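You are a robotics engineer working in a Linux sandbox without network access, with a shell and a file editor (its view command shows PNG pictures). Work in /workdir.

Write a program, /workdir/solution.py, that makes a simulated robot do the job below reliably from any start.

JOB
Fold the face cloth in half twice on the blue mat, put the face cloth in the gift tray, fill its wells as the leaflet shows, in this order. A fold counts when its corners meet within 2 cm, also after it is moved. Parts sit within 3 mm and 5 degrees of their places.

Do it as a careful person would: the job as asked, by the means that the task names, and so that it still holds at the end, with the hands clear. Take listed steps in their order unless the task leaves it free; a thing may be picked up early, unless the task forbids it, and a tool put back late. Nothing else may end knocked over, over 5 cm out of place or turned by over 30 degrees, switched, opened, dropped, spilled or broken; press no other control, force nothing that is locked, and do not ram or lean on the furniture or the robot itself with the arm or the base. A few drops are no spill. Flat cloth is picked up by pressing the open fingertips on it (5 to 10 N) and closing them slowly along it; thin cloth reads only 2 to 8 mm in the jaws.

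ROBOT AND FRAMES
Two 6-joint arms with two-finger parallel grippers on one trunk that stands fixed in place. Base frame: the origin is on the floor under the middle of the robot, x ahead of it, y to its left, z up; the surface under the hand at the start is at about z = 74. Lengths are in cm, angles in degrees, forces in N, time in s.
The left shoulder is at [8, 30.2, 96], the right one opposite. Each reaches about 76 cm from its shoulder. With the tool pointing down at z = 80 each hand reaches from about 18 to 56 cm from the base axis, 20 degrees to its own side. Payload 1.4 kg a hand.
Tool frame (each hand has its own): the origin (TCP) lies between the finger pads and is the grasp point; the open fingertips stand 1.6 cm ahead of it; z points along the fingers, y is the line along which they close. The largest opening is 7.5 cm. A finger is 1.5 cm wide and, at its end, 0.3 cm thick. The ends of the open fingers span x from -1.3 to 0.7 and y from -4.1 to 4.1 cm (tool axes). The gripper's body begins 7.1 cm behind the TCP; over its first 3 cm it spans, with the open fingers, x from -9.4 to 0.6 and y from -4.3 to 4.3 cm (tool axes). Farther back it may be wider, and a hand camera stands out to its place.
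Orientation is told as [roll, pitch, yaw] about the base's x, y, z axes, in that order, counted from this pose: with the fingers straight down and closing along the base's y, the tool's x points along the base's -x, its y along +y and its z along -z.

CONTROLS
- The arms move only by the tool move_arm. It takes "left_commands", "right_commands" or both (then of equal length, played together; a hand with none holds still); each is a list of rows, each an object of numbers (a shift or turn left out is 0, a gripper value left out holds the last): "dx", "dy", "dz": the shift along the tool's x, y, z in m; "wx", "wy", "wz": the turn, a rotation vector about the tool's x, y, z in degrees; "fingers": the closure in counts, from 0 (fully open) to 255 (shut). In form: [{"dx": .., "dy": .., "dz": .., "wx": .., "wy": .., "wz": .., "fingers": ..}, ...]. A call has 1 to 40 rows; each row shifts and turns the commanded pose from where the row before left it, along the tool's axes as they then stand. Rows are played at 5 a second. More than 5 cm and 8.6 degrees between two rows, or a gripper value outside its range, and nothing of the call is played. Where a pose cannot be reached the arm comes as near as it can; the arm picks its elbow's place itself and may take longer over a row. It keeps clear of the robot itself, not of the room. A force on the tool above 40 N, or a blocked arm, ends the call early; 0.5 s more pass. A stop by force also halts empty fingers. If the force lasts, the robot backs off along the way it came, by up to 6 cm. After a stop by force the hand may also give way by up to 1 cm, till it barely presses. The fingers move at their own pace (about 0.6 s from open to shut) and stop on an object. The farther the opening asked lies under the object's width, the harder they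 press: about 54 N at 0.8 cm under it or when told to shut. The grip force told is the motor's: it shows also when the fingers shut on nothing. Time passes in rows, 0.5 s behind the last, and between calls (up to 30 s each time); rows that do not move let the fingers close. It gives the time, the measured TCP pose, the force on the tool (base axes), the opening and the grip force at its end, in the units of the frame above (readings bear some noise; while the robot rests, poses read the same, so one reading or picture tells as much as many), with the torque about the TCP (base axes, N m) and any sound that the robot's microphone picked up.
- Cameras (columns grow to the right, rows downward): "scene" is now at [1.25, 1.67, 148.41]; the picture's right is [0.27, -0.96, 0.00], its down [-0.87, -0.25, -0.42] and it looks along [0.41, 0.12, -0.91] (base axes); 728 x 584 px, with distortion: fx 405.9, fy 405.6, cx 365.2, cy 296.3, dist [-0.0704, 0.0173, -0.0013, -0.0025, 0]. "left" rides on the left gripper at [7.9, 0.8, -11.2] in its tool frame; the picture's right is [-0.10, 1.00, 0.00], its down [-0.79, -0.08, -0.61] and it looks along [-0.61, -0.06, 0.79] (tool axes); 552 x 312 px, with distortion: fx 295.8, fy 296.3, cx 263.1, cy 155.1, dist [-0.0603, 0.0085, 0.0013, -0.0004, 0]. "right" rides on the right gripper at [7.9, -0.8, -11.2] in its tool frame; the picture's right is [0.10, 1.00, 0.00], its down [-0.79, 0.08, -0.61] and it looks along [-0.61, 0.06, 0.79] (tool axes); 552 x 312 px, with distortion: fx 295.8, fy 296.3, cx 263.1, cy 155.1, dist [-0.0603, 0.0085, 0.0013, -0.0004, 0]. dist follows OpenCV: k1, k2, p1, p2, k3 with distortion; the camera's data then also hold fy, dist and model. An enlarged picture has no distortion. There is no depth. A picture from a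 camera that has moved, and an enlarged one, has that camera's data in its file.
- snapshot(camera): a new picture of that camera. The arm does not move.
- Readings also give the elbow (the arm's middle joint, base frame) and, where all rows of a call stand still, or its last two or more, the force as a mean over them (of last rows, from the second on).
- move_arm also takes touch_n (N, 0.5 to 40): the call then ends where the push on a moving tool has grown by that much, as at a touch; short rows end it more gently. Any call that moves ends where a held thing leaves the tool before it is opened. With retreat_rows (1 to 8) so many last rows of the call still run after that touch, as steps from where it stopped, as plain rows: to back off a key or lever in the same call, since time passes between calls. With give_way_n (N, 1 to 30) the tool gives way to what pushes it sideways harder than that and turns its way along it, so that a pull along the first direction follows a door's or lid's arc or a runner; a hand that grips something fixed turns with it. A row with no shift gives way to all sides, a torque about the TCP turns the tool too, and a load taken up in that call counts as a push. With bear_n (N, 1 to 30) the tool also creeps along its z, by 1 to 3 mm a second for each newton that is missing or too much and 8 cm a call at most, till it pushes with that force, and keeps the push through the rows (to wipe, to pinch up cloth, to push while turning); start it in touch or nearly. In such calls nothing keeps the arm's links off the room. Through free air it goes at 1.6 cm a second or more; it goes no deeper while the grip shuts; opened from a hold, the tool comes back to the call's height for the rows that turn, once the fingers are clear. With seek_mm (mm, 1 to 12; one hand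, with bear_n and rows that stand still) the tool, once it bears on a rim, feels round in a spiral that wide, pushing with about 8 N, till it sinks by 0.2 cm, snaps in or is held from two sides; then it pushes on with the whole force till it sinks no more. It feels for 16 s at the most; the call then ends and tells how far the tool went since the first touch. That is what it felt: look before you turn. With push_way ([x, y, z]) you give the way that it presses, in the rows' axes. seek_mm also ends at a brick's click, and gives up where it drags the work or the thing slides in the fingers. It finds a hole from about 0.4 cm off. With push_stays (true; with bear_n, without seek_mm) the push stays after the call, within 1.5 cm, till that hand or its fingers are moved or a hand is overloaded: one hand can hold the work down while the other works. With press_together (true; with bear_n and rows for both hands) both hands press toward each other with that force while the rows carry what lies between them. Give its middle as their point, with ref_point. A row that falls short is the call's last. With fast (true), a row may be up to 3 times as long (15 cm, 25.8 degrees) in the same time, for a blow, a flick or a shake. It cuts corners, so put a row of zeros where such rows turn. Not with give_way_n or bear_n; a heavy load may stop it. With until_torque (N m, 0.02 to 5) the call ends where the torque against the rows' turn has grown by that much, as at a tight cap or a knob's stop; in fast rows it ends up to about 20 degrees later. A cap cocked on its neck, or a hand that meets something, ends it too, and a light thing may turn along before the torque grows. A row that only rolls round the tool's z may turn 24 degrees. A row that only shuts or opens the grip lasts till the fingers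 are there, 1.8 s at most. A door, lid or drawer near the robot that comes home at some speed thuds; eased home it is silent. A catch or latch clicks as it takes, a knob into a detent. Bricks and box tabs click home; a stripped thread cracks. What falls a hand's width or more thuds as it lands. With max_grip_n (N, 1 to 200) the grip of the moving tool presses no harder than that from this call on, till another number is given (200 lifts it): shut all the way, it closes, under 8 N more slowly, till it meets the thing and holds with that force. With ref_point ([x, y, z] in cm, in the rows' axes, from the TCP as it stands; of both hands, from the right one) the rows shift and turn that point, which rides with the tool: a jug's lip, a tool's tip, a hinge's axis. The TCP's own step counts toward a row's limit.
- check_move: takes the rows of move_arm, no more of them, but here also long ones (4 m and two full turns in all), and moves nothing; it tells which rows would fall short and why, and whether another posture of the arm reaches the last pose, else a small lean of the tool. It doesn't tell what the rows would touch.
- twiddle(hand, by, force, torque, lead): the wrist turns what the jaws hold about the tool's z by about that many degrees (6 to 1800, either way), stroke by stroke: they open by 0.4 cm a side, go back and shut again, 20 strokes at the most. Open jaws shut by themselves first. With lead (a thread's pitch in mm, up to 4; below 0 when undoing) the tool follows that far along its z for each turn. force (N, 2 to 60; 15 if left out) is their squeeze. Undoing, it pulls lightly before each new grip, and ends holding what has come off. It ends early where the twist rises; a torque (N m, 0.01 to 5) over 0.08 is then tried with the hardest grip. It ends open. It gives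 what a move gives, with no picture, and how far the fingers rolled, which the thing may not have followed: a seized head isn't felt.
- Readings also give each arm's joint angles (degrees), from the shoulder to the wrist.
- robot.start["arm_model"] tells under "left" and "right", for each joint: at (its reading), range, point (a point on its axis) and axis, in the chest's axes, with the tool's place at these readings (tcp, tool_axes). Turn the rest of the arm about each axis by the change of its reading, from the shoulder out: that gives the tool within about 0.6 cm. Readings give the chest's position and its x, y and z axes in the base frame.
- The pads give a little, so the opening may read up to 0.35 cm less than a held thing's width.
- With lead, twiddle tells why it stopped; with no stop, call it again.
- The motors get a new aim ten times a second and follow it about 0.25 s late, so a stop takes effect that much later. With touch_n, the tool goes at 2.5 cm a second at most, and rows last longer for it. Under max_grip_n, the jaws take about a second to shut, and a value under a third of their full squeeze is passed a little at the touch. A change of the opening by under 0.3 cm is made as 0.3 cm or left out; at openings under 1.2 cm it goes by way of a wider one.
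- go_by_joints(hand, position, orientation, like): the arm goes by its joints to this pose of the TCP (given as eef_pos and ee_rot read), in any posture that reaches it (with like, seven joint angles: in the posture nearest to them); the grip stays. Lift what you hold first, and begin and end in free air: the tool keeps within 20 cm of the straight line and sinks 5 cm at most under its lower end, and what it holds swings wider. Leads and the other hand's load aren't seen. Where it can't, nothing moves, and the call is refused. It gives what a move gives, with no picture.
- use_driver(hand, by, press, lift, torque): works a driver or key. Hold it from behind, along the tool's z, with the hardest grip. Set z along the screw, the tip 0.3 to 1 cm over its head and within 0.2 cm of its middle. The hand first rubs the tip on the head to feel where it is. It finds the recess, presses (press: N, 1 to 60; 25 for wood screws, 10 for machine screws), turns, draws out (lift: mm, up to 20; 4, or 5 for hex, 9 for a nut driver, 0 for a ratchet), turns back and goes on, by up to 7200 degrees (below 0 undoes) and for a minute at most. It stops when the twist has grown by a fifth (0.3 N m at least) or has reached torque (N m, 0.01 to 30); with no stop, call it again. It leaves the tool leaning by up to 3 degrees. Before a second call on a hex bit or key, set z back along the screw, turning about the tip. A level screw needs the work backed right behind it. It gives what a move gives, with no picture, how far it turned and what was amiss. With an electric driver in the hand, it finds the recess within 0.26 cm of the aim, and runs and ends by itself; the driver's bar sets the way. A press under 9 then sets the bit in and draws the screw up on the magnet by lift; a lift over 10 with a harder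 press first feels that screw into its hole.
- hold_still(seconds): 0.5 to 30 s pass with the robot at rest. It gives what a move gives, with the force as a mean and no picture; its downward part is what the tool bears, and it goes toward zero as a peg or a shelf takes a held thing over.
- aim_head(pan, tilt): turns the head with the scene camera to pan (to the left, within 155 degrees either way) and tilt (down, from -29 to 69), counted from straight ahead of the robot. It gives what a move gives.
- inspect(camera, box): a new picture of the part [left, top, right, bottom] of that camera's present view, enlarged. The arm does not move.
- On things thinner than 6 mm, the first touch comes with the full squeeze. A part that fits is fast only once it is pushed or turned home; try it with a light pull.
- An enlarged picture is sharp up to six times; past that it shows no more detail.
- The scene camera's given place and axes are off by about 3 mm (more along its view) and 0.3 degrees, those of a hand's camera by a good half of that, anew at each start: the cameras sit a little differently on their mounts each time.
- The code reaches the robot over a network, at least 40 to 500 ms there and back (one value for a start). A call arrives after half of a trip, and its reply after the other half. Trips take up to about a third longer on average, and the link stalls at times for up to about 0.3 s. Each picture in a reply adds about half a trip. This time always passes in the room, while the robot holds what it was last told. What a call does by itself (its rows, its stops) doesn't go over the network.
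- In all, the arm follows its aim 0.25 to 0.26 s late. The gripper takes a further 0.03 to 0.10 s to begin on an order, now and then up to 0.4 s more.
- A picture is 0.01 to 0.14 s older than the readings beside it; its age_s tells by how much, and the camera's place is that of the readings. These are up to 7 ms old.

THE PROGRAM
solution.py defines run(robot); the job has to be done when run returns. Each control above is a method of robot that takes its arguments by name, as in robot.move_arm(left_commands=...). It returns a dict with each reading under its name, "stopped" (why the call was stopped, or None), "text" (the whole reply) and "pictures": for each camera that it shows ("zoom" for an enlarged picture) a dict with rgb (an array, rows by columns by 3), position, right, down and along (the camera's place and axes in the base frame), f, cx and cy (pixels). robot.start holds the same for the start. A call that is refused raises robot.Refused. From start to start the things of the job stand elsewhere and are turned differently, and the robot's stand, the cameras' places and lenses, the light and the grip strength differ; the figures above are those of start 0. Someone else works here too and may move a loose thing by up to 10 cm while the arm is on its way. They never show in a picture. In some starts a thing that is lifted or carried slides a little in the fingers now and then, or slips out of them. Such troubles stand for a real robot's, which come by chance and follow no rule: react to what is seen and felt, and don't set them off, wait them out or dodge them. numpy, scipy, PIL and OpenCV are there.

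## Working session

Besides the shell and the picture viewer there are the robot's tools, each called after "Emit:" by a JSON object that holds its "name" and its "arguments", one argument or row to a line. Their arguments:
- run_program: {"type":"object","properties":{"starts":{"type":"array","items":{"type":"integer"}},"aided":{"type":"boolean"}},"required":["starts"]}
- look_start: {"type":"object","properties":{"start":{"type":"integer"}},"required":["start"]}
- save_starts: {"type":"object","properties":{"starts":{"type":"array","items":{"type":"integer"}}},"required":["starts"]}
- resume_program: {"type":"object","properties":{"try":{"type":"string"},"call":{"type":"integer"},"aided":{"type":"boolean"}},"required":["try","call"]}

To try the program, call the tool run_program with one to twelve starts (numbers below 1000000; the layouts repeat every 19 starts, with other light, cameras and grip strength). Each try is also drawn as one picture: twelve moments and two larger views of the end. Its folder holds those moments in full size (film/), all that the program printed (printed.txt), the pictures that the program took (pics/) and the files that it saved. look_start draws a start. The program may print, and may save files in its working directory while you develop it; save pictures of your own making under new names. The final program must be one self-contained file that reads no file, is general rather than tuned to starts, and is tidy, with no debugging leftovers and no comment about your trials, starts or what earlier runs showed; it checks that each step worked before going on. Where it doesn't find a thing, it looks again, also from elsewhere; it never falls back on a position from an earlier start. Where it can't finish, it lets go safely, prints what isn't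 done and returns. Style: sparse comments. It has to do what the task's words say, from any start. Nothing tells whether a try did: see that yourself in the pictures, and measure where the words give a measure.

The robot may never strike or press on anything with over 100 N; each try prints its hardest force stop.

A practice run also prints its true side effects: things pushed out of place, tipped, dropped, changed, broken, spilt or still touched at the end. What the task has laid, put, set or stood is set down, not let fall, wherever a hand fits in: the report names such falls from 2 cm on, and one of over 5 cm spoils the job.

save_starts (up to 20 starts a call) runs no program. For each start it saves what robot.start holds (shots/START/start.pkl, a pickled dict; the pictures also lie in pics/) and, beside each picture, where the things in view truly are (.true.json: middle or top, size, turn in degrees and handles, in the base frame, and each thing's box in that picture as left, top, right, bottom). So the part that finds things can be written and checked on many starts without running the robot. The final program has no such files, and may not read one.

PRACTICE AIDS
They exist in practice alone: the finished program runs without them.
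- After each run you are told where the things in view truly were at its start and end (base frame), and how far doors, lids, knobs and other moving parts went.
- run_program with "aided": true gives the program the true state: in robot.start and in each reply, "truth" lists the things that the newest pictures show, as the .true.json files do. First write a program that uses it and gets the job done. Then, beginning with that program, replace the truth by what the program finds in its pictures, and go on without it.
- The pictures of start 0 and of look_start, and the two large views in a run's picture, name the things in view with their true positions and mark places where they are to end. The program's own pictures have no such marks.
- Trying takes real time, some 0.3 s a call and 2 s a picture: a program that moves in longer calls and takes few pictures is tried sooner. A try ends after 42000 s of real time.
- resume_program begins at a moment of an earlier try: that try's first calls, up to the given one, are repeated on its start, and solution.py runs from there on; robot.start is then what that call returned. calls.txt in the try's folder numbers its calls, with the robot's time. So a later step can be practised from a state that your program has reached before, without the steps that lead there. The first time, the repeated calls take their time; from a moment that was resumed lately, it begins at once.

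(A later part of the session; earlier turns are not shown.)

```bash
cd /workdir && cat src/j_cloth.py
```

```text
class Hold:
    """A hand at a point of the cloth's edge, or at many. A stage is: run in from that point, height, tip, opening."""

    def __init__(self, hand, flip, lean, edge, inward, floor=MAT_Z):
        self.hand, self.flip, self.lean = hand, flip, lean
        self.edge, self.inward = at(edge, floor), inward

    def moved(self, edge, inward, floor=MAT_Z):
        return Hold(self.hand, self.flip, self.lean, edge, inward, floor)

    def pose(self, stage):
        R = tipped(self.inward + 90 * self.flip, self.lean, self.inward, stage[2])
        p = self.edge + way(self.inward) * stage[0] + UP * stage[1] - R @ FINGERTIP
        return p, np.broadcast_to(R, p.shape + (3,))

    def path(self, stages):
        return [self.pose(stage) for stage in stages]

    def ease(self, room, stages):
        ease = np.full(self.edge.shape[:-1] or 1, 1.8)
        for stage in stages:
            p, R = self.pose(stage)
            left = ease > 0
            if left.any():
                ease[left] = np.minimum(ease[left], room.ease(self.hand, p.reshape(-1, 3)[left], R.reshape(-1, 3, 3)[left], stage[3]))
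        return ease


class Pinch:
    """The inner finger stands on the cloth at this depth, and the outer one slides in from beside the edge."""

    def __init__(self, depth, tip, press, least):
        self.depth, self.tip, self.press, self.least = depth, tip, press, least
        self.opening = (depth + 0.9) / way(tip)[0]
        self.stages = [self.stage(self.opening), self.stage(0.4, 4)]

    def stage(self, opening, lift=0):
        half = way(self.tip) * opening / 2
        return self.depth - half[0], 0.1 + abs(half[1]) + lift, self.tip, opening


class Ridge:
    """Both fingers stand on the folded cloth at this depth from its corner, and draw up a ridge along its diagonal."""
    depth, opening, press = 4.8, 7.5, 9

    def stage(self, opening, lift=0):
        return self.depth, 1.1 + lift, 0, opening


class Folder:
    """Spreads the cloth, folds it twice and puts it in the tray."""
    CORNER, STACK = Pinch(3.2, 0, 7, 0.15), Ridge()
    # Pinches for the two-layered end, with the outer finger ever lower, and the openings that tell of both layers.
    ENDS = [(Pinch(4.3, tip, 9, 0.58), wanted) for tip, wanted in ((4, (0.55, 1.2)), (7, (0.55, 1.2)), (9, (0.55, 7.5)), (7, (0.0, 7.5)))]
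    INSET, STRIPE, END_FROM_EDGE, END_RUN = 2.0, 11.25, (4.3, 4.35), {1: -0.05, -1: -0.5}
    # The second fold draws the outer layer in, so the first lays the inner one a little aside and slack.
    ASIDE, SLACK, END_AIM = 1.45, 0.8, (-0.3, 0.78)
    HANG = [(2, 16.5, 25, 0.4)] + [(-4, 27.9, 25, 0.4)] * 4
    LAY = [(-3, 25.4, 25, 0.4), (3.5, 21.4, 25, 0.4), (15.5, 9.4, 25, 0.4)]
    BACK = [(12, 9.5, 25, 0.4), (7, 5.8, 25, 0.4), (2.8, 2.6, 25, 0.4)]
    DROP = [(2.4, 1.8, 25, 3.0), (-0.3, 5.2, 17, 3.0), (-1.3, 8.6, 0, 3.0)]
    END_UP = [(7, 4.3, 0, 0.8)]
    END_OVER = [(-13.5, 8.5, -10, 0.8), (-7.1, 6.5, -25, 0.8)]
    END_DOWN = [(-3.9, 4, -25, 0.8), (-4.25, 4, -25, 0.8)]
    END_DROP = [(-3.85, 3, -25, 4.3), (-2.5, 3.5, 0, 4.3), (0.6, 4.1, 20, 4.3), (3.6, 4.6, 20, 4.3), (3.9, 8.5, 10, 4.3)]
    STACK_UPS = [[(4.8, 3.1, 0, 1.5), (11.8, 10.1, 0.6 * tip, 1.5), (11.8, 18.2, tip, 1.5)] for tip in (0, -25, 25)]

    def __init__(self, worker):
        self.worker, self.room = worker, worker.room
        self.ahead, self.side, self.seen, self.weave = 0.0, 1, None, None
        self.done, self.tried = 0, []
        self.ways, self.ridge_ways = (list(product(worker.hands, flips, (0, 15, 30, -15))) for flips in ((1, -1), (0, 2)))

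    def mask(self, view, area, in_tray=False):
        w = self.worker
        hidden = cover(view, [w.board.box()] + [w.tray.box()] * (not in_tray) + [f.solid() for f in w.found.values()], 2)
        shown = cover(view, [at(area, MAT_Z)]) & cover(view, [at(w.mat_area, MAT_Z)]) & ~(hidden | w.robot_in(view))
        return cloth_mask(view, w.mat, shown, in_tray)

    def outline(self, round_about=None, levels=(CLOTH_TOP,), in_tray=False):
        """The cloth's outline, from an enlarged picture of that area or of where it is found."""
        w = self.worker
        if round_about is None:
            view = w.snap()
            self.seen = self.mask(view, rectangle(((w.back - w.mat_front) / 2, 55), ((w.back + w.mat_front) / 2, 15)))
            round_about = outline_of(view, self.seen)
            if not len(round_about):
                raise Mishap('the cloth is not to be seen')
        low, high = round_about[:, :2].min(0) - 3, round_about[:, :2].max(0) + 3
        low[0] = max(low[0], w.mat_front + 0.3)
        area = rectangle((high - low) / 2, (high + low) / 2)
        view = w.zoom(w.view, at(area, MAT_Z + 1))
        return outline_of(view, self.mask(view, area, in_tray), levels)

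    def quad(self, layers, length):
        """The corners of the folded cloth, if it lies square with about that length."""
        quad = quad_of(self.outline(levels=CLOTH_TOP + np.array([0, 0.8 * (layers - 1)])), self.ahead)
        if quad is None or abs(dist(quad, np.roll(quad, -1, 0)) - [CLOTH_SIDE / 2, length] * 2).max() > 2.6:
            raise Mishap('the folded cloth does not lie square')
        self.ahead = heading(quad[2] - quad[1]) - 90
        return quad

    def unmoved(self):
        """Whether what shows of the cloth's rim is where it was seen."""
        w, view = self.worker, self.worker.snap()
        cloth, mat = cloth_and_mat(view, w.mat)
        clear = w.robot_in(view) == 0
        inside = clear & ndi.binary_erosion(self.seen, iterations=3)
        return (mat > np.maximum(cloth, 0.4))[inside].sum() < 30 + 0.03 * inside.sum()

    def edge_seen(self, hand, ends, out, height):
        """How far out from these two points the hand's camera sees the cloth's edge, or None."""
        view = self.worker.snap(hand)
        shown = self.worker.fingers_in(view, hand) == 0
        cloth = warm_share(view, shown & (cover(view, [np.vstack([ends - 3.2 * out, ends + 4.2 * out])]) > 0))
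        return edge_offsets(view, cloth * shown, (1 - cloth) * shown, ends[:, :2], out, MAT_Z + height, 3.2)

    def sighted(self, hold):
        """The hold, moved onto the cloth's edge as the hand's own camera sees it."""
        out = -way(hold.inward)
        offsets = self.edge_seen(hold.hand, hold.edge + np.cross(UP, out) * [[-1.8], [1.8]], out, 0.5)
        if offsets is None:
            return hold
        if abs(offsets.mean()) > 2.2:
            raise Mishap('the edge of the cloth is not where it was')
        return hold.moved(hold.edge + out * offsets.mean(), hold.inward)

    def slide(self, hold, stages, openings, shift=0.0, **options):
        """Moves the hand in step with its fingers, which are quicker by a row."""
        poses = hold.path(stages[1:] + stages[-1:] * 2)
        self.worker.move({hold.hand: [(p + shift, R, opening) for (p, R), opening in zip(poses, np.r_[openings, openings[-1]])]}, **options)

    def pinch(self, hold, pinch):
        """Presses, shuts the fingers and lifts them a little; gives the thickness that they have caught."""
        w, hand = self.worker, hold.hand
        above, R = hold.pose(pinch.stage(pinch.opening))
        w.go(hand, above + UP * 1.3)
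        w.settle([hand])
        push = dict(bear_n=pinch.press, push_way=(R.T @ -UP).tolist())
        w.stay(hand, 7, may_stop=True, **dict(push, bear_n=3.0))
        w.stay(hand, 7, may_stop=True, **push)
        miss, openings = hand.p - above, np.linspace(pinch.opening, 0, 9)
        self.slide(hold, [pinch.stage(a) for a in openings], openings, miss, may_stop=True, max_grip_n=200, **push)
        if hand.opening > 1.4 or hand.grip < 5:
            w.jaws([hand], 0)
        caught = hand.opening
        w.go(hand, hand.p + UP * 1.5)
        return caught * (hand.opening > 0.15)

    def put_back(self, hold, pinch):
        openings, lift = np.linspace(0.8, pinch.opening, 6), 0.5 if hold.hand.opening > 0.15 else 4
        self.worker.move({hold.hand: hold.path([pinch.stage(0.8, lift)])})
        self.slide(hold, [pinch.stage(a, lift) for a in openings], openings, may_stop=True)
        self.worker.move({hold.hand: hold.path([pinch.stage(pinch.opening, 4)])}, step=2)

    def approach(self, holds, pinch):
        w = self.worker
        for hold in holds:
            w.jaws([hold.hand], pinch.opening)
            w.travel(hold.hand, *hold.pose(pinch.stage(pinch.opening, 4)))
        if not self.unmoved():
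            raise Mishap('the cloth was moved')
        if w.tray_moved():
            raise Mishap('the tray was moved')

    def grasp(self, holds, pinch, tries=1, wanted=(0.0, 7.5)):
        """Pinches the cloth, and puts it back if the fingers do not hold the wanted thickness."""
        self.approach(holds, pinch)
        for hold in holds:
            for _ in range(tries):
                hold = self.sighted(hold)
                if self.pinch(hold, pinch) > pinch.least and wanted[0] < hold.hand.opening < wanted[1]:
                    break
                self.put_back(hold, pinch)
            else:
                raise Mishap('the %s fingers did not catch the cloth well' % hold.hand.name)

    def carry(self, holds, stages, step=1.5):
        self.worker.move({hold.hand: hold.path(stages) for hold in holds}, step=step)
        if any(hold.hand.opening < 0.15 for hold in holds):
            raise Mishap('the cloth slipped from the fingers')

    def hanging(self, hands):
        """A solid round the cloth that hangs from these hands."""
        spread = 5 if len(hands) > 1 else 8
        below = [hand.p + grid((-spread, spread), (-spread, spread), (0, MAT_Z - hand.p[2])) for hand in hands]
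        return [np.vstack(below)]

    def let_go(self, holds, stages):
        w, hands = self.worker, [hold.hand for hold in holds]
        self.carry(holds, stages[:1])
        w.jaws(hands, stages[0][3])
        self.carry(holds, stages[1:], 2)
        w.park(*hands)

    def corner_hold(self, hand, flip, lean, corner, yaw, side):
        """A hand on the edge that leaves the corner with that heading; side is 1 at the edge's left end."""
        return Hold(hand, flip, lean, corner + way(yaw)[..., :2] * self.INSET, yaw - 90 * side)

    def corner_holds(self, ends):
        """For the right and the left hand, the ways to hold its end of an edge."""
        return [[self.corner_hold(hand, hand.side, lean, *end, hand.side) for lean in leans]
                for hand, end, leans in zip(self.worker.hands[::-1], ends, ((20, 30, 10, 38), (10, 20, 0, 30)))]

    def apart(self, *holds):
        """The gap between the two hands as they pinch."""
        one, other = (Room.BALLS[:, :3] @ R.T + p for p, R in (hold.pose(self.CORNER.stage(0.4)) for hold in holds))
        return (dist(one[:, None], other) - Room.BALLS[:, 3:] - Room.BALLS[:, 3]).min()

    def plan_corners(self, pairs):
        """Holds for both hands on one of these pairs of corners, or None."""
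        for right, left in pairs:
            ways = self.corner_holds([(right.p, right.ahead), (left.p, left.behind)])
            ways = [[(hold.ease(self.room, self.CORNER.stages)[0], i, hold) for i, hold in enumerate(some)] for some in ways]
            fit, holds = max(((min(one, other, self.apart(a, b) - 1.5, 1.0) - (i + j) / 50, [a, b])
                              for (one, i, a), (other, j, b) in product(*ways)), key=lambda option: option[0])
            if fit > 0.45:
                return holds

    def gaps(self, rims):
        return np.minimum(self.room.gap(rims, far=5.0), rims[..., 0].min(-1) - self.worker.mat_front + 1)

    def drags(self, outline, held, other, side):
        """Ways to drag one corner till its edge is taut: how well both hands then get at that edge, the hold, and where it ends."""
        goals = held.p + grid(np.arange(-20, 21, 2), np.arange(-20, 21, 2))
        goals = goals[dist(goals, other.p) > (25 if other.flaw < 2.2 else 32)]
        if held.flaw > 3.5 or not len(goals):
            return
        trails = goals + unit(other.p - goals) * np.minimum(dist(goals, other.p), 26.5)[:, None]
        rim, yaws = outline[::8], heading(trails - goals)
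        share = (dist(rim, other.p) / (dist(rim, other.p) + dist(rim, held.p)))[:, None]
        swept = rim + share * (goals - held.p)[:, None] + (1 - share) * (trails - other.p)[:, None]
        value = np.minimum(self.gaps(at(swept, MAT_Z)), 3.5) / 2 - dist(goals, held.p) / 15 - held.flaw / 5
        ways = self.corner_holds([(goals, yaws), (trails, yaws + 180)][::-side])
        value += np.min([np.max([hold.ease(self.room, self.CORNER.stages) for hold in some], 0) for some in ways], 0).clip(-3, 1.3)
        some, yaw = np.argsort(-value)[:25], held.behind if side > 0 else held.ahead
        for how in self.ways:
            hold, there = self.corner_hold(*how, held.p, yaw, side), self.corner_hold(*how, goals[some], yaws[some], side)
            ease = np.minimum(hold.ease(self.room, self.CORNER.stages), there.ease(self.room, self.DROP)).clip(max=1.0)
            total = value[some] + ease + 5 * (ease > 0.3) - abs(hold.lean) / 100 - abs(wrap(yaws[some] - yaw)) / 150
            best = total.argmax()
            if ease[best] > 0:
                yield total[best], hold, hold.moved(there.edge[best], there.inward[best])

    def plan_drag(self, outline, pairs):
        """Where no two corners show on one edge, a corner's edge is drawn out of the heap."""
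        edges = [(pair[k], pair[1 - k], 2 * k - 1) for pair in pairs[:1] for k in (0, 1)]
        edges = edges or [(corner, Corner(outline, round((corner.run - side * CLOTH_SIDE) / 0.2)), side)
                          for corner in corners_of(outline)[:3] for side in (1, -1)]
        drags = [drag for edge in edges for drag in self.drags(outline, *edge)]
        if not drags:
            raise Mishap('no corner of the cloth is in reach')
        return max(drags, key=lambda drag: drag[0])[1:]

    def free_corners(self):
        """Holds on two corners of one edge; the cloth is dragged by one corner until there are such."""
        for _ in range(4):
            outline = self.outline()
            pairs = corner_pairs(outline)
            holds = self.plan_corners(pairs)
            if holds:
                return holds
            hold, there = self.plan_drag(outline, pairs)
            self.grasp([hold], self.CORNER, 2)
            self.carry([there], self.BACK[-1:])
            self.let_go([there], self.DROP)
        raise Mishap('two corners of the cloth could not be got at')

    def edge_hold(self, hand, lean, origin, ahead, slack=0.0):
        """A hand at its end of the edge that has its middle at origin; the more it leans, the lower its corner hangs."""
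        place = origin + way(ahead + 90)[..., :2] * hand.side * ((CLOTH_SIDE - slack) / 2 - self.INSET)
        return Hold(hand, -hand.side, lean, place, ahead, MAT_Z + lean / 30)

    def tray_holds(self, hold):
        """The four ways to lay the cloth, held at its open corner, in the tray."""
        tray = self.worker.tray
        inward = tray.pose[2] + 45 + 90 * np.arange(4)
        return hold.moved(tray.world(Tray.COMPARTMENT) - way(inward) * 9.6, inward, MAT_Z + Tray.FLOOR)

    def plan_spread(self, holds):
        """Where to lay the cloth out so that all later steps are in reach: its near edge's middle, heading, leans, and the end to fold over."""
        w, room = self.worker, self.room
        x = grid(np.arange(max(27, w.mat_front + 4.5), 39, 1.5), np.arange(-2, 38, 0.75), np.arange(-18, 19, 6))
        rim = along(rectangle((8.5, CLOTH_SIDE / 2), (8.5, 0)), 1.5)[0]
        gaps = self.gaps(at(x[:, None, :2], MAT_Z) + at(rim, 0) @ turn(UP, x[:, 2]).swapaxes(1, 2))
        x, gaps = (a[gaps > min(1.5, gaps.max() - 0.5)] for a in (x, gaps))
        leans, stages = (10, 20, 30), [self.HANG[-1], self.LAY[-1]] + self.DROP
        first = np.array([[self.edge_hold(hold.hand, lean, x[:, :2], x[:, 2]).ease(room, stages) - abs(lean - hold.lean) / 40
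                           for lean in leans] for hold in holds])
        keep = np.argsort(-first.max(1).min(0) - np.minimum(gaps, 3.5) / 2)[:300]
        x, gaps, first, scores = x[keep], gaps[keep], first[..., keep], []
        for side in (1, -1):
            def end(side, run):
                return x[:, :2] + (way(x[:, 2]) * run + way(x[:, 2] + 90) * side * CLOTH_SIDE / 2)[:, :2], x[:, 2] - 90 * side
            second = [self.second_ease(Hold(*how, *end(side, 4.5)), end(-side, 4.5)[0]) for how in self.ways]
            third = [self.stack_ease(Hold(*how, end(-side, 0)[0], x[:, 2] + 45 * side)).max(0) for how in self.ridge_ways]
            ease = np.array([*first.max(1), np.max(second, 0), np.max(third, 0)])
            scores.append(ease.min(0) + 0.1 * ease.sum(0) + np.minimum(gaps, 3.5) / 2 - abs(x[:, 2]) / 60 - x[:, 0] / 60 + 0.15 * side)
        other, best = np.unravel_index(np.argmax(scores), np.shape(scores))
        return x[best, :2], x[best, 2], [leans[e[:, best].argmax()] for e in first], 1 - 2 * other

    def fold_once(self):
        """Hangs the cloth by two corners, lays over half of it down, and brings those corners back onto the other two."""
        w, holds = self.worker, self.free_corners()
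        origin, ahead, leans, self.side = self.plan_spread(holds)
        hands = [hold.hand for hold in holds]

        def edge(slack=0.0):
            return [self.edge_hold(hand, lean, origin, ahead, slack) for hand, lean in zip(hands, leans)]
        self.grasp(holds, self.CORNER, 3)
        self.carry(holds, [self.CORNER.stage(0.4, 6.5)], 2.5)
        w.settle(hands, 0.3, 1)
        self.carry(edge(), self.HANG, 2.5)
        if w.tray_moved(self.hanging(hands)):
            origin, ahead, leans, self.side = self.plan_spread(holds)
            self.carry(edge(), self.HANG[1:], 2.5)
        for again in range(3):
            if again:
                self.carry(edge(), self.LAY[1::-1] + self.HANG[1:], 2.5)
            self.carry(edge(), self.LAY)
            corners = self.laid_corners(origin, ahead)
            if corners is not None:
                break
        else:
            raise Mishap('the cloth did not lie out flat')
        self.ahead, shifts = heading(corners[1] - corners[0]) - 90, np.zeros(2)
        self.weave = Weave(w.look, corners[::self.side][1], self.inwards(-self.side))
        for enough in (0.5, 0.6, np.inf):
            origin = corners.mean(0) + (way(self.ahead) * shifts.mean() - way(self.ahead + 90) * self.side * self.ASIDE)[:2]
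            ahead = self.ahead + np.degrees((shifts[0] - shifts[1]) / CLOTH_SIDE)
            self.carry(edge(self.SLACK), self.BACK)
            w.settle(hands, 0.2, 2)
            leads = self.corner_leads(corners)
            if leads is None or abs(leads).max() < enough:
                break
            self.carry(edge(self.SLACK), self.BACK[1::-1])
            shifts = (shifts - 0.8 * leads).clip(-1.3, 1.3)
        self.let_go(edge(self.SLACK), self.DROP)

    def laid_corners(self, origin, ahead):
        """The right and the left corner that lie on the mat; None unless a straight edge runs between them."""
        outline = self.outline(origin + rectangle((5, 15), (2, 0)) @ turn(UP, ahead)[:2, :2].T)
        found = [corner for corner in corners_of(outline) if corner.flaw < 3]
        ends = [origin + way(ahead + 90 * side)[:2] * CLOTH_SIDE / 2 for side in (-1, 1)]
        corners = np.array([min((corner.p for corner in found), key=lambda p: dist(p, end), default=origin) for end in ends])
        if dist(corners, ends).max() < 6 and abs(dist(*corners) - CLOTH_SIDE) < 1.3:
            run, off = ((outline - corners.mean(0)) @ turn(UP, heading(corners[1] - corners[0]))[:2, :2]).T
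            if np.ptp(off[(abs(run) < 12.5) & (off > -4)]) < 0.85:
                return corners

    def corner_leads(self, corners):
        """How far the two held corners would come to lie ahead of these, told by the stripe on the top layer."""
        w, out = self.worker, way(self.ahead)
        view = w.zoom(w.view, [at(corners, MAT_Z) + out * run for run in (-3, 17)])
        shares = colour_shares(view, w.mat)
        return edge_offsets(view, shares['cream'] + shares['white'], shares['purple'], corners + out[:2] * self.STRIPE, out, MAT_Z + 2)

    def second_ease(self, hold, goal):
        ease = np.minimum(hold.ease(self.room, self.ENDS[0][0].stages), hold.moved(goal, hold.inward).ease(self.room, self.END_OVER + self.END_DROP))
        return ease.clip(max=1.3) - (hold.lean / 30) ** 2 - 0.3 * (hold.lean < 0)

    def choose(self, ways, edge, inward, score):
        """The best hold at this point of an edge; one that has failed before counts for less."""
        how = max(ways, key=lambda how: score(Hold(*how, edge, inward)) - 0.15 * self.tried.count(how))
        self.tried.append(how)
        return Hold(*how, edge, inward)

    def onto_end(self, hold, corner):
        """The hold, moved onto the end that lies at this corner as the hand's own camera sees it."""
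        out = way(hold.inward)
        offsets = self.edge_seen(hold.hand, at(corner, MAT_Z) + way(self.ahead) * [[0.5], [11]], out, 1.2)
        run = (at(corner, MAT_Z) - hold.edge) @ out + (-0.3 if offsets is None else offsets[0])
        bunched = 1.5 * max(0, hold.hand.opening - 0.72)
        return hold.moved(hold.edge + out * (run + self.END_RUN[self.side] + bunched), hold.inward)

    def inwards(self, side):
        """The cloth's axes from its right (1) or left (-1) near corner."""
        return np.array([way(self.ahead), way(self.ahead + 90 * side)])[:, :2]

    def lay_end(self, hold, corner):
        """Lowers the held end, and does so anew with a shift while the cloth's pattern shows that it would miss this corner."""
        w, axes, shift, stages = self.worker, self.inwards(self.side), np.zeros(2), self.END_DOWN
        for enough, creep in ((0.17, 0.45), (0.22, 0), (0.3, 0), (np.inf, 0)):
            there = hold.moved(hold.edge[:2] + shift @ axes, hold.inward)
            self.carry([there], stages)
            w.settle([hold.hand], 0.15, 2)
            offset = self.weave.offset(w.look, corner, axes, MAT_Z + 2.8)
            if offset is None:
                break
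            change = ((self.END_AIM - offset) * [0.4, 1] - shift * [0.45, 0]) @ [[1, 0.45], [0, 1]]
            if abs(change).max() < enough:
                break
            shift, stages = (shift + change - [0, creep]).clip(-1.5, 1.5), self.END_OVER[::-1] + self.END_OVER[1:] + self.END_DOWN
        return there

    def fold_twice(self):
        """Brings one end over onto the other."""
        quad = self.quad(2, CLOTH_SIDE)
        near, far = quad[[0, 3]][::-self.side], quad[[1, 2]][::-self.side]
        start, goal = near + unit(far - near) * np.c_[list(self.END_FROM_EDGE)]
        hold = self.choose(self.ways, start, self.ahead - 90 * self.side, lambda hold: self.second_ease(hold, goal)[0] + 0.1 * hold.flip * self.side)
        pinch, wanted = self.ENDS[min(len(self.tried), len(self.ENDS)) - 1]
        self.grasp([hold], pinch, wanted=wanted)
        self.carry([hold], self.END_UP)
        over = hold.moved(goal, hold.inward)
        self.carry([over], self.END_OVER)
        self.let_go([self.lay_end(self.onto_end(over, near[1]), near[1])], self.END_DROP)

    def lift_eases(self, hold):
        """The ease of each way to lift the folded cloth at this hold, or to lay it down there."""
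        low = hold.ease(self.room, [self.STACK.stage(7.5, 0.7)]).clip(max=1.2)
        return np.array([np.minimum(low, hold.ease(self.room, up[1:])) - 0.15 * (up[1][2] != 0) for up in self.STACK_UPS])

    def stack_up(self, hold):
        return self.STACK_UPS[self.lift_eases(hold).argmax()]

    def stack_ease(self, hold):
        here, there = self.lift_eases(hold).max(0), self.lift_eases(self.tray_holds(hold)).max(0)[:, None]
        return np.minimum(here, there) + 0.1 * (here + there - 2.4) - abs(hold.lean) / 60

    def smooth_out(self, hold):
        """Sets the ridge down and spreads it with the fingers, so that the layers go back as they came."""
        w, hand = self.worker, hold.hand
        w.go(hand, *hold.pose(self.STACK.stage(1.5, 2)))
        w.settle([hand], 0.2, 1)
        p, R = hold.pose(self.STACK.stage(1.5, 0.5))
        push = dict(bear_n=4.5, push_way=(R.T @ -UP).tolist(), may_stop=True)
        w.go(hand, p, step=1.2)
        w.stay(hand, 5, **push)
        w.move({hand: [(hand.p, R, opening) for opening in np.linspace(hand.opening, 7.5, 8)]}, **push)
        w.go(hand, p + UP * 7, step=2)

    def to_tray(self):
        """Lifts the folded cloth near its open corner and drags it down into the tray."""
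        w, quad = self.worker, self.quad(4, CLOTH_SIDE / 2)
        corner, inward = quad[[0, 3][::self.side][0]] + [0.2, 0.6] @ self.inwards(self.side), self.ahead + 45 * self.side

        def scores(hold):
            return self.stack_ease(hold)[:, 0] - abs(wrap(self.tray_holds(hold).inward - inward)) / 600
        hold = self.choose(self.ridge_ways, corner, inward, lambda hold: scores(hold).max())
        hand = hold.hand
        self.approach([hold], self.STACK)
        for least in np.array([1.315, 1.3, 1.27, 1.24]) - 0.06 * (len(self.tried) - 1):
            self.pinch(hold, self.STACK)
            if hand.opening > least:
                break
            self.smooth_out(hold)
        else:
            raise Mishap('the fingers did not catch all layers')
        self.carry([hold], self.stack_up(hold), 1.8)
        w.settle([hand], 0.3, 1)
        for _ in range(4):
            there, best = self.tray_holds(hold), scores(hold).argmax()
            over = hold.moved(there.edge[best], there.inward[best], there.edge[best, 2])
            up = self.stack_up(over)
            above = over.pose(up[-1])
            w.move({hand: list(zip(*hand.kin.arc(hand.aim, above, 4))) + [above] * 3}, step=2.5)
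            if not w.tray_moved(self.hanging([hand])):
                self.carry([over], up[1::-1])
                if not w.tray_moved(self.hanging([hand])):
                    break
                self.carry([over], up[1:])
        with suppress(Mishap):
            self.smooth_out(over)
        self.back_off()

    def check_in_tray(self):
        w = self.worker
        area = w.tray.world(at(rectangle((9.5, 9.5), Tray.COMPARTMENT[:2]), 0))
        outline = self.outline(area, CLOTH_TOP + Tray.FLOOR + np.array([0, 2.4]), True)
        if len(outline) < 150 or outside_by(area[:, :2], outline).max() > 1.5:
            raise Mishap('the cloth does not lie in the tray')
        w.cloth_packed = True

    def back_off(self):
        """Lays down what the hands hold of the cloth, and takes them away."""
        w = self.worker
        for hand in w.hands:
            hand.resync()
        holding = [hand for hand in w.hands if hand.width == 0 and hand.opening > 0.15]
        if holding:
            drops = [max(0, hand.p[2] - MAT_Z - 7) for hand in holding]
            w.move({hand: [(hand.p + drop * (way(self.ahead) / 2 - UP), hand.R)] for hand, drop in zip(holding, drops)}, 1.5, may_stop=True)
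        away = [hand for hand in w.hands if not w.parked(hand)]
        if away:
            w.jaws(away, 4.0, may_stop=True)
            w.move({hand: [(at(hand.p, max(hand.p[2], MAT_Z + 12)), hand.R)] for hand in away}, 2, may_stop=True)
        for hand in away:
            w.park(hand)

    def step(self):
        self.worker.survey()
        (self.fold_once, self.fold_twice, self.to_tray, self.check_in_tray)[self.done]()
        self.done, self.tried = self.done + 1, []

    def fold_and_pack(self):
        persist(self.step, self.back_off, lambda: self.done == 4, 11)
```

```bash
cd /workdir && cat src/c_motion.py src/i_worker.py src/z_run.py
```

```text
class Mishap(Exception):
    """A step did not work."""


def persist(step, back_off, done, most):
    """Repeats a step until the work is done, and backs off after each mishap."""
    mishap = None
    for _ in range(most):
        try:
            if mishap:
                print('Trying again, as %s.' % mishap)
                back_off()
            mishap = None
            step()
        except Mishap as raised:
            mishap = raised
        if done():
            return
    raise mishap or Mishap('the tries ran out')


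class Hand:
    """One arm. Its joints read with constant errors, which are learnt from its camera's pictures of the tray."""
    # Joint offsets, turn and shift of the arm's base, turn and shift of the camera's mount.
    FAULT_SPREAD = np.array([0.6, 0.6, 0.7, 2.5, 2.5, 3.0] + [0.3] * 3 + [0.5] * 3 + [0.2] * 6)
    PLAY = np.array([0.25] * 3 + [0.1] * 3)

    def __init__(self, name, start):
        self.name, self.side = name, 1 if name == 'left' else -1
        self.kin = Kinematics(start['arm_model'][name], np.array(start['chest position'], float))
        self.fault, self.looks, self.load = np.zeros(18), [], None
        self.read(start)
        self.resync()
        self.width = self.opening

    def forget(self):
        self.fault, self.looks = np.zeros(18), []
        self.p, self.R = self.reading
        self.resync()

    def read(self, reply):
        self.reading = np.array(reply[self.name + '_eef_pos'], float), from_rpy(reply[self.name + '_ee_rot'])
        self.opening, self.grip = float(reply[self.name + '_opening']), float(reply[self.name + '_gripper_force'])
        self.p, self.R = self.true(*self.reading, self.fault)

    def resync(self):
        self.order, self.aim = self.reading, (self.p, self.R)

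    def true(self, p, R, fault):
        """Where the tool truly is when it is read at this pose."""
        _, points, axes = self.kin.chain(p, R)
        spins = [axis * offset for axis, offset in zip(axes, fault)]
        for point, spin in zip(points[::-1] + [at((40, 0), MAT_Z)], spins[::-1] + [fault[6:9]]):
            Q = from_rotvec(spin)
            p, R = point + apply(Q, p - point), Q @ R
        return p + fault[9:12], R

    def told(self, p, R, rounds=4):
        """The pose to ask for, to get the tool truly to this one."""
        q, Q = p, R
        for _ in range(rounds):
            a, A = self.true(q, Q, self.fault)
            q, Q = q + p - a, R @ A.swapaxes(-1, -2) @ Q
        return q, Q

    def margin(self, p, R):
        return self.kin.margin(*self.told(p, R, 1))

    def camera(self, mount, reading, fault):
        p, R = self.true(*reading, fault)
        return p + R @ (mount[0] + fault[15:]), R @ from_rotvec(fault[12:15]) @ mount[1]

    def learn(self, view, covariance):
        """Takes in a picture whose camera has been put in its true place."""
        def misses(fault):
            found = [fault / self.FAULT_SPREAD]
            for view, weight in self.looks:
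                p, R = self.camera(view.mount, view.reading, fault)
                found.append(weight @ np.r_[to_rotvec(R @ view.R.T), p - view.pos])
            return np.concatenate(found)
        self.looks.append((view, np.linalg.cholesky(np.linalg.inv(covariance + np.diag(self.PLAY ** 2))).T))
        self.fault = least_squares(misses, self.fault, loss='soft_l1', f_scale=2, diff_step=1e-4, max_nfev=8).x
        self.p, self.R = self.true(*self.reading, self.fault)
        self.aim = self.true(*self.order, self.fault)

    def rows_to(self, order, count, width):
        (start, axes), rows = self.order, []
        whole = to_rotvec(axes.T @ order[1])
        for share in np.arange(1, count + 1) / count:
            p, R = self.order
            q, Q = self.kin.within_reach(start + (order[0] - start) * share, axes @ from_rotvec(whole * share))
            shift, spin = R.T @ (q - p), to_rotvec(R.T @ Q)
            shift, spin = (v * min(1, most / (np.linalg.norm(v) + 1e-9)) for v, most in ((shift, 4.95), (spin, 8.5)))
            rows.append(dict(zip(('dx', 'dy', 'dz', 'wx', 'wy', 'wz'), np.r_[(shift / 100).round(5), spin.round(2)].tolist())))
            if width != self.width:
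                rows[-1]['fingers'] = counts(self.width + (width - self.width) * share)
            self.order = p + R @ shift, R @ from_rotvec(spin)
        self.width = width
        return rows


def counts(width):
    return int(round(255 * (1 - np.clip(width, 0, 7.5) / 7.5)))


class Body:
    """The robot's calls, in true poses."""

    def __init__(self, robot):
        self.robot = robot
        self.hands = self.left, self.right = Hand('left', robot.start), Hand('right', robot.start)

    def note(self, reply):
        for hand in self.hands:
            if hand.name + '_eef_pos' in reply:
                hand.read(reply)
        return reply

    def play(self, rows, may_stop=False, **options):
        for first in range(0, max(map(len, rows.values())), 40):
            commands = {hand.name + '_commands': some[first:first + 40] for hand, some in rows.items()}
            try:
                reply = self.note(self.robot.move_arm(**commands, **options))
            except self.robot.Refused as refusal:
                reply = {'stopped': 'a move was refused: %s' % refusal}
            stop = reply['stopped'] or next((key for key in reply if 'out of reach' in key), None)
            if stop or 'bear_n' in options:
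                for hand in rows:
                    hand.resync()
            if stop and not may_stop:
                raise Mishap(stop)
            if stop:
                return stop

    def move(self, paths, step=4.3, spin=7.5, **options):
        """Straight lines through {hand: [(place, axes), ...]}, the hands in step; a third entry is the opening."""
        rows = {hand: [] for hand in paths}
        for goals in zip(*paths.values()):
            orders = [hand.told(np.asarray(goal[0], float), goal[1]) for hand, goal in zip(paths, goals)]
            count = max(max(dist(p, hand.order[0]) / step, np.linalg.norm(to_rotvec(hand.order[1].T @ R)) / spin)
                        for hand, (p, R) in zip(paths, orders))
            for hand, goal, order in zip(paths, goals, orders):
                rows[hand] += hand.rows_to(order, max(1, int(np.ceil(count))), goal[2] if len(goal) > 2 else hand.width)
                hand.aim = np.asarray(goal[0], float), goal[1]
        return self.play(rows, **options)

    def go(self, hand, p, R=None, **options):
        return self.move({hand: [(p, hand.aim[1] if R is None else R)]}, **options)

    def stay(self, hand, count, **options):
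        return self.play({hand: [{'dx': 0.0}] * count}, **options)

    def hold_still(self, seconds):
        self.note(self.robot.hold_still(seconds=seconds))

    def jaws(self, hands, width, **options):
        for hand in hands:
            hand.width = width
        return self.play({hand: [{'fingers': counts(width)}] for hand in hands}, **options)

    def settle(self, hands, within=0.12, rounds=3):
        """Makes up for what the soft joints leave the tools short of their aims."""
        aims = {hand: [hand.aim] for hand in hands}
        for _ in range(rounds):
            if all(dist(hand.p, hand.aim[0]) < within for hand in hands):
                break
            for hand in hands:
                hand.resync()
            self.move(aims)

    def snap(self, hand=None):
        camera = hand.name if hand else 'scene'
        view = View(self.note(self.robot.snapshot(camera=camera))['pictures'][camera])
        if hand:
            p, R = view.reading = hand.reading
            view.mount = R.T @ (view.pos - p), R.T @ view.R
            view.pos, view.R = hand.camera(view.mount, view.reading, hand.fault)
        return view

    def zoom(self, view, points, pad=6):
        px = view.project(np.reshape(points, (-1, 3)))
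        lo = np.clip(px.min(0) - pad, 0, [view.w - 20, view.h - 20])
        hi = np.clip(px.max(0) + pad, lo + 19, [view.w - 1, view.h - 1])
        box = [int(lo[0]), int(lo[1]), int(hi[0]), int(hi[1])]
        return View(self.note(self.robot.inspect(camera='scene', box=box))['pictures']['zoom'])


class Worker(Body):
    """The robot at the table: what it has seen there, and its ways between the things."""
    PARKED = {'left': (116, 33, 99, 0, 0, 0), 'right': (-35, 24, 98, 0, 0, 0)}
    GAZES = ((24, 58), (50, 62), (-8, 62))

    def __init__(self, robot):
        super().__init__(robot)
        self.room = Room()
        self.gaze = self.view = self.mat = self.mat_front = self.mat_area = self.back = None
        self.tray = self.board = self.ground = None
        self.goods, self.found, self.packed, self.cloth_packed = make_goods(), {}, [], False
        self.doubts, self.trail = [], 52

    def raised(self, hand, pose, z):
        """That pose, lifted to at least z and drawn in as far as the arm needs for it."""
        polar = hand.kin.polar(*pose)
        if polar[2] >= z:
            return pose
        x = grid(np.arange(0, 12, 1.5), np.arange(0, 31, 10))
        x = x[np.argsort(x[:, 0] + x[:, 1] / 5)]
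        polar[2] = z
        p, R = hand.kin.pose(polar - x[:, :1] * [0, 1, 0, 0, 0, 0] - x[:, 1:] * [0, 0, 0, 0, 0, 1])
        best = np.minimum(hand.margin(p, R), 2.5).argmax()
        return p[best], R[best]

    def route(self, hand, p, R):
        """The way up, and the way round and down to this pose, as low as it can be."""
        hand.resync()
        load, enough, bulges = (None, 1.5, (0,)) if hand.load is None else (hand.load.points, 1.1, (0, 5, -5, 10, -10, 15, -15))
        for z, bulge in product(np.arange(MAT_Z + 3, MAT_Z + 27, 1.5 if load is None else 0.8), bulges):
            start, goal = self.raised(hand, hand.aim, z), self.raised(hand, (p, R), z)
            poses = hand.kin.arc(start, goal, 48, bulge)
            if bulge and hand.margin(*poses)[4:-4].min() < 3:
                continue
            gaps = self.room.clearance(hand, *poses, hand.opening, (), load)
            if gaps.min() > enough or gaps.min() > min(gaps[0], gaps[-1]) - 0.2 and z > MAT_Z + 12:
                break
        else:
            bulge = 0
        count = 1 + int(max(dist(start[0], goal[0]) / 6 + abs(bulge) / 2, np.linalg.norm(to_rotvec(start[1].T @ goal[1])) / 22,
                            abs(hand.kin.polar(*start)[3] - hand.kin.polar(*goal)[3]) / 22))
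        onward = list(zip(*hand.kin.arc(start, goal, count, bulge))) + [(p, R)] * int(goal[0][2] > p[2] + 0.01)
        return [start] * (start is not hand.aim), onward

    def travel(self, hand, p, R):
        up, onward = self.route(hand, p, R)
        if up:
            self.move({hand: up})
            self.settle([hand], 0.4, 1)
        self.move({hand: onward}, step=4.3 if hand.load is None else 3.1)

    def parked(self, hand):
        return dist(hand.p, hand.kin.pose(self.PARKED[hand.name])[0]) < 3

    def park(self, *hands):
        paths = {hand: sum(self.route(hand, *hand.kin.pose(self.PARKED[hand.name])), [])
                 for hand in hands or self.hands if not self.parked(hand)}
        if paths:
            length = max(map(len, paths.values()))
            self.move({hand: path + path[-1:] * (length - len(path)) for hand, path in paths.items()})

    def look(self, points):
        return self.zoom(self.view, points, 1)

    def turn_head(self, gaze):
        if gaze != self.gaze:
            self.robot.aim_head(pan=gaze[0], tilt=gaze[1])
            self.gaze, self.view = gaze, self.snap()

    def find_mat(self):
        self.turn_head(self.GAZES[0])
        self.mat = mat_colour(self.view, cover(self.view, [at(rectangle((18, 35), (42, 20)), MAT_Z)]))
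        blue = colour_shares(self.view, self.mat)['mat']
        strip = grid(np.arange(20.5, 40, 0.25), np.arange(-5, 45, 1.0), [MAT_Z]).reshape(-1, 50, 3)
        rows = sample(blue, self.view.project(strip)).mean(1)
        self.mat_front = strip[np.argmax(rows > 0.6 * rows.max()), 0, 0]
        patches = ndi.label(ndi.binary_opening(blue > 0.5, iterations=2))[0]
        largest = patches == 1 + np.bincount(patches.ravel(), minlength=2)[1:].argmax()
        self.mat_area = outline_round(self.view.on_level(np.argwhere(largest)[::7, ::-1], MAT_Z))

    def spot_wooden(self, kind, known, hiding=()):
        """The tray or the board, where it was known to be or elsewhere in view; None if it is not made out."""
        for thing, enough in [(copy.copy(known), 0.6)] * (known is not None) + [(None, 0.5)]:
            if thing is None:
                view = self.snap()
                thing = search_wooden(view, kind, self.robot_in(view) | cover(view, hiding), known)
            view = self.zoom(self.view, thing.box(), 10)
            hidden = self.robot_in(view) | cover(view, list(hiding) + (self.contents(thing) if kind is Tray else []))
            if fit_wooden(view, thing, (10, 6, 4, 3, 2), hidden) > enough:
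                return thing

    def find_wooden(self, kind, known):
        for gaze in self.GAZES:
            self.turn_head(gaze)
            thing = self.spot_wooden(kind, known)
            if thing:
                break
        self.turn_head(self.GAZES[0])
        if not thing:
            raise Mishap('the %s is not to be seen' % kind.__name__.lower())
        return thing

    def find_tray(self):
        self.note_tray(self.find_wooden(Tray, self.tray))

    def tray_moved(self, hiding=()):
        """Looks, as far as the arms and these solids let it be seen, whether the tray is still in its place."""
        tray = self.spot_wooden(Tray, self.tray, hiding)
        if tray and dist(tray.box(), self.tray.box()).max() > 0.7:
            self.hold_still(2)
            self.note_tray(self.spot_wooden(Tray, tray, hiding) or tray)
            return True
        return False

    def note_tray(self, tray):
        self.tray = tray
        self.room.put('tray', tray.solids())
        self.room.put('cloth', self.cloth_solid(tray))
        for good in self.packed:
            self.place(seated(good, tray))
        self.back = max(59.0, tray.box()[:, 0].max() + 2)
        self.room.put('leaflet', [at(rectangle((15, 45), (self.back + 15 + step / 3, 10)), MAT_Z + step + 6) for step in range(0, 25, 6)])

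    def cloth_solid(self, tray):
        return [tray.world(grid((-14.7, 1.7), (-8.2, 8.2), (0.5, 4.0)))] * self.cloth_packed

    def contents(self, tray):
        return self.cloth_solid(tray) + [seated(good, tray).solid() for good in self.packed]

    def place(self, found):
        self.found[found.good.name] = found
        self.room.put(found.good.name, [found.solid()])

    def lose(self, good, near):
        """Forgets where a good is; the search for it begins near there."""
        self.found.pop(good.name, None)
        self.room.put(good.name, [])
        self.trail = near[1]

    def doubt(self, found):
        self.doubts.append(found)
        self.lose(found.good, found.p)

    def others(self, good):
        return [found.solid() for found in self.found.values() if found.good is not good]

    def sight(self, view, near, hiding=(), floor=0.0):
        return Sight(view, self.mat, near, self.robot_in(view) | cover(view, hiding), floor)

    def follow_goods(self):
        """Fits the loose goods anew where they were, and forgets those that have gone."""
        known = [found for found in self.found.values() if found.good not in self.packed]
        if known:
            points = np.vstack([found.solid() for found in known])
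            sight = self.sight(self.zoom(self.view, points, 12), points.mean(0))
        for before in known:
            found = refit(sight, before, self.ground, (0.3, 0.3, 3, 3, 3), (0.2, 0.15, 0.1, 0.08, 0.08))
            self.place(found)
            if found.score < max(0.7, 0.8 * before.score):
                self.lose(found.good, found.p)

    def search(self, goods, area, hiding=()):
        """The likeliest poses of these goods in that part of the table."""
        view = self.zoom(self.view, [at(area, MAT_Z), at(area, MAT_Z + 6)])
        sight = self.sight(view, at(area.mean(0), MAT_Z), self.others(None) + list(hiding))
        return [found for found in (seek_good(sight, good, self.ground, area) for good in goods) if found]

    def seek_goods(self):
        """Searches the mat, part by part, and then the tray for the goods whose places are not known."""
        def lost():
            return [good for good in self.goods if good.name not in self.found]
        strips = [(self.trail, 0.0)] + [(y, 0.1) for y in (52, 14, -22) if abs(y - self.trail) > 8]
        parts = [(rectangle((23, 26), (37, y)), [self.tray.box()], odds) for y, odds in strips] + [(self.tray.box()[:4, :2], [], 0.2)]
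        options = []
        for gaze, (area, hiding, odds) in product(self.GAZES, parts):
            if not lost():
                break
            self.turn_head(gaze)
            for found in self.search(lost(), area, hiding):
                doubts = sum(doubt.good is found.good and dist(doubt.p, found.p) < 2.5 for doubt in self.doubts)
                options.append((found.score - odds - 0.12 * doubts * (found.score < 1.15), found))
            enough = 1.03 if hiding else 0.8 if gaze != self.GAZES[-1] else 0.62
            for worth, found in sorted(options, key=lambda option: -option[0]):
                if worth > enough and found.good in lost():
                    self.place(found)
        self.turn_head(self.GAZES[0])

    def close_look(self, found):
        """The good's pose from an enlarged picture, whichever way up it lies."""
        sight, good = self.sight(self.zoom(self.view, found.solid(), 12), found.p), found.good
        other = seek_good(sight, good, self.ground, circle(4, found.p[:2])) or found
        options = [found, other] + [other.flipped()] * (turns_left(other.R) == 1)
        fits = [refit(sight, one, self.ground, (0.2, 0.2, 3, 6, 6), FINE) for one in options]
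        best, lead = max(fits, key=lambda fit: fit.score), 0.1 if turns_left(found.R) else 0.04
        best = best if best.score > fits[0].score + lead else fits[0]
        self.place(best.flipped() if sight.reads_upside_down(best) else best)
        return self.found[good.name]

    def survey(self):
        self.find_tray()
        self.board = self.find_wooden(Board, self.board)
        self.room.put('board', [self.board.box()])
        self.ground = Ground(self.board, self.tray, self.cloth_packed)
        self.follow_goods()
        self.seek_goods()

    def fingers_in(self, view, hand):
        return cover(view, [solid @ hand.R.T + hand.p for solid in finger_solids(hand.opening)], 4)

    def robot_in(self, view):
        """A mask of the arms and their stand in a picture of the scene camera."""
        cube, solids = grid((-1, 1), (-1, 1), (-1, 1)), [STAND]
        for hand in self.hands:
            joints = hand.kin.chain(hand.p, hand.R)[1][1:5]
            solids += [np.vstack([a + 4.5 * cube, b + 4.5 * cube]) for a, b in zip(joints, joints[1:])]
            parts = finger_solids(hand.opening) + [CAMERA + 2 * cube, hand.kin.wrist + UP * 3 + 4.5 * cube]
            parts += [] if hand.load is None else [hand.load.points]
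            solids += [part @ hand.R.T + hand.p for part in parts]
        return cover(view, solids, 2)

    def view_tray(self, hand):
        """Looks at the tray with the wrist turned three ways, and more if a look fails."""
        x = grid(np.arange(-180, 180, 15), np.arange(-10, 41, 10), (-20, 0, 20), (22, 26, 30, 34), (2, 8))
        R = grip_axes(*x[:, :3].T)
        gaze = R @ unit([-0.55, 0, 0.84])
        p = self.tray.world(x[:, 4:] * [1, 0, 0]) - gaze * x[:, 3:4] - R @ CAMERA
        fit = np.nonzero((p[:, 2] > MAT_Z + 9) & (self.room.ease(hand, p, R, 7.5) > 1.9))[0]
        roll = hand.kin.chain(p[fit], R[fit])[0][:, 5]
        cost = x[fit, 3] / 8 + 3 * gaze[fit, 2] + abs(x[fit, 2]) / 60 - x[fit, 4] / 12
        for tried, wanted in enumerate((-70, 0, 70, 35, -35)):
            if len(hand.looks) >= 3 or tried - len(hand.looks) > 1 or not len(fit):
                break
            best = fit[np.argmin(cost + abs(roll - wanted) / 20)]
            self.travel(hand, p[best], R[best])
            view = self.snap(hand)
            placed = place_camera(view, self.tray, self.fingers_in(view, hand), (6.0, 2.0) if len(hand.looks) < 2 else (2.0, 0.7))
            if placed:
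                hand.learn(view.shifted(placed[0]), placed[1])
        self.park(hand)

    def calibrate(self, hand):
        """Learns an arm's errors; looks taken while the tray was moved are thrown away."""
        for _ in range(3):
            before = self.tray.box()
            self.view_tray(hand)
            self.find_tray()
            if dist(before, self.tray.box()).max() < 0.4 and len(hand.looks) > 1:
                return
            hand.forget()
        raise Mishap('the %s camera does not make out the tray' % hand.name)

    def get_ready(self):
        self.park()
        self.find_mat()
        self.survey()
        for hand in self.hands:
            self.calibrate(hand)


def run(robot):
    worker = Worker(robot)
    folder, packer = Folder(worker), Packer(worker)
    try:
        worker.get_ready()
        folder.fold_and_pack()
        packer.fill_wells()
        print('The cloth is folded and in the tray, and the wells are filled.')
    except (Mishap, robot.Refused) as mishap:
        left = ['first fold', 'second fold'][folder.done:] + ['cloth into the tray'] * (not worker.cloth_packed)
        left += ['%s into its well' % good.name for good in worker.goods if good not in worker.packed]
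        print('Stopped, as %s. Not done: %s.' % (mishap, ', '.join(left)))
        for tidy in (packer.put_away, packer.back_off):
            with suppress(Mishap, robot.Refused):
                tidy()
```

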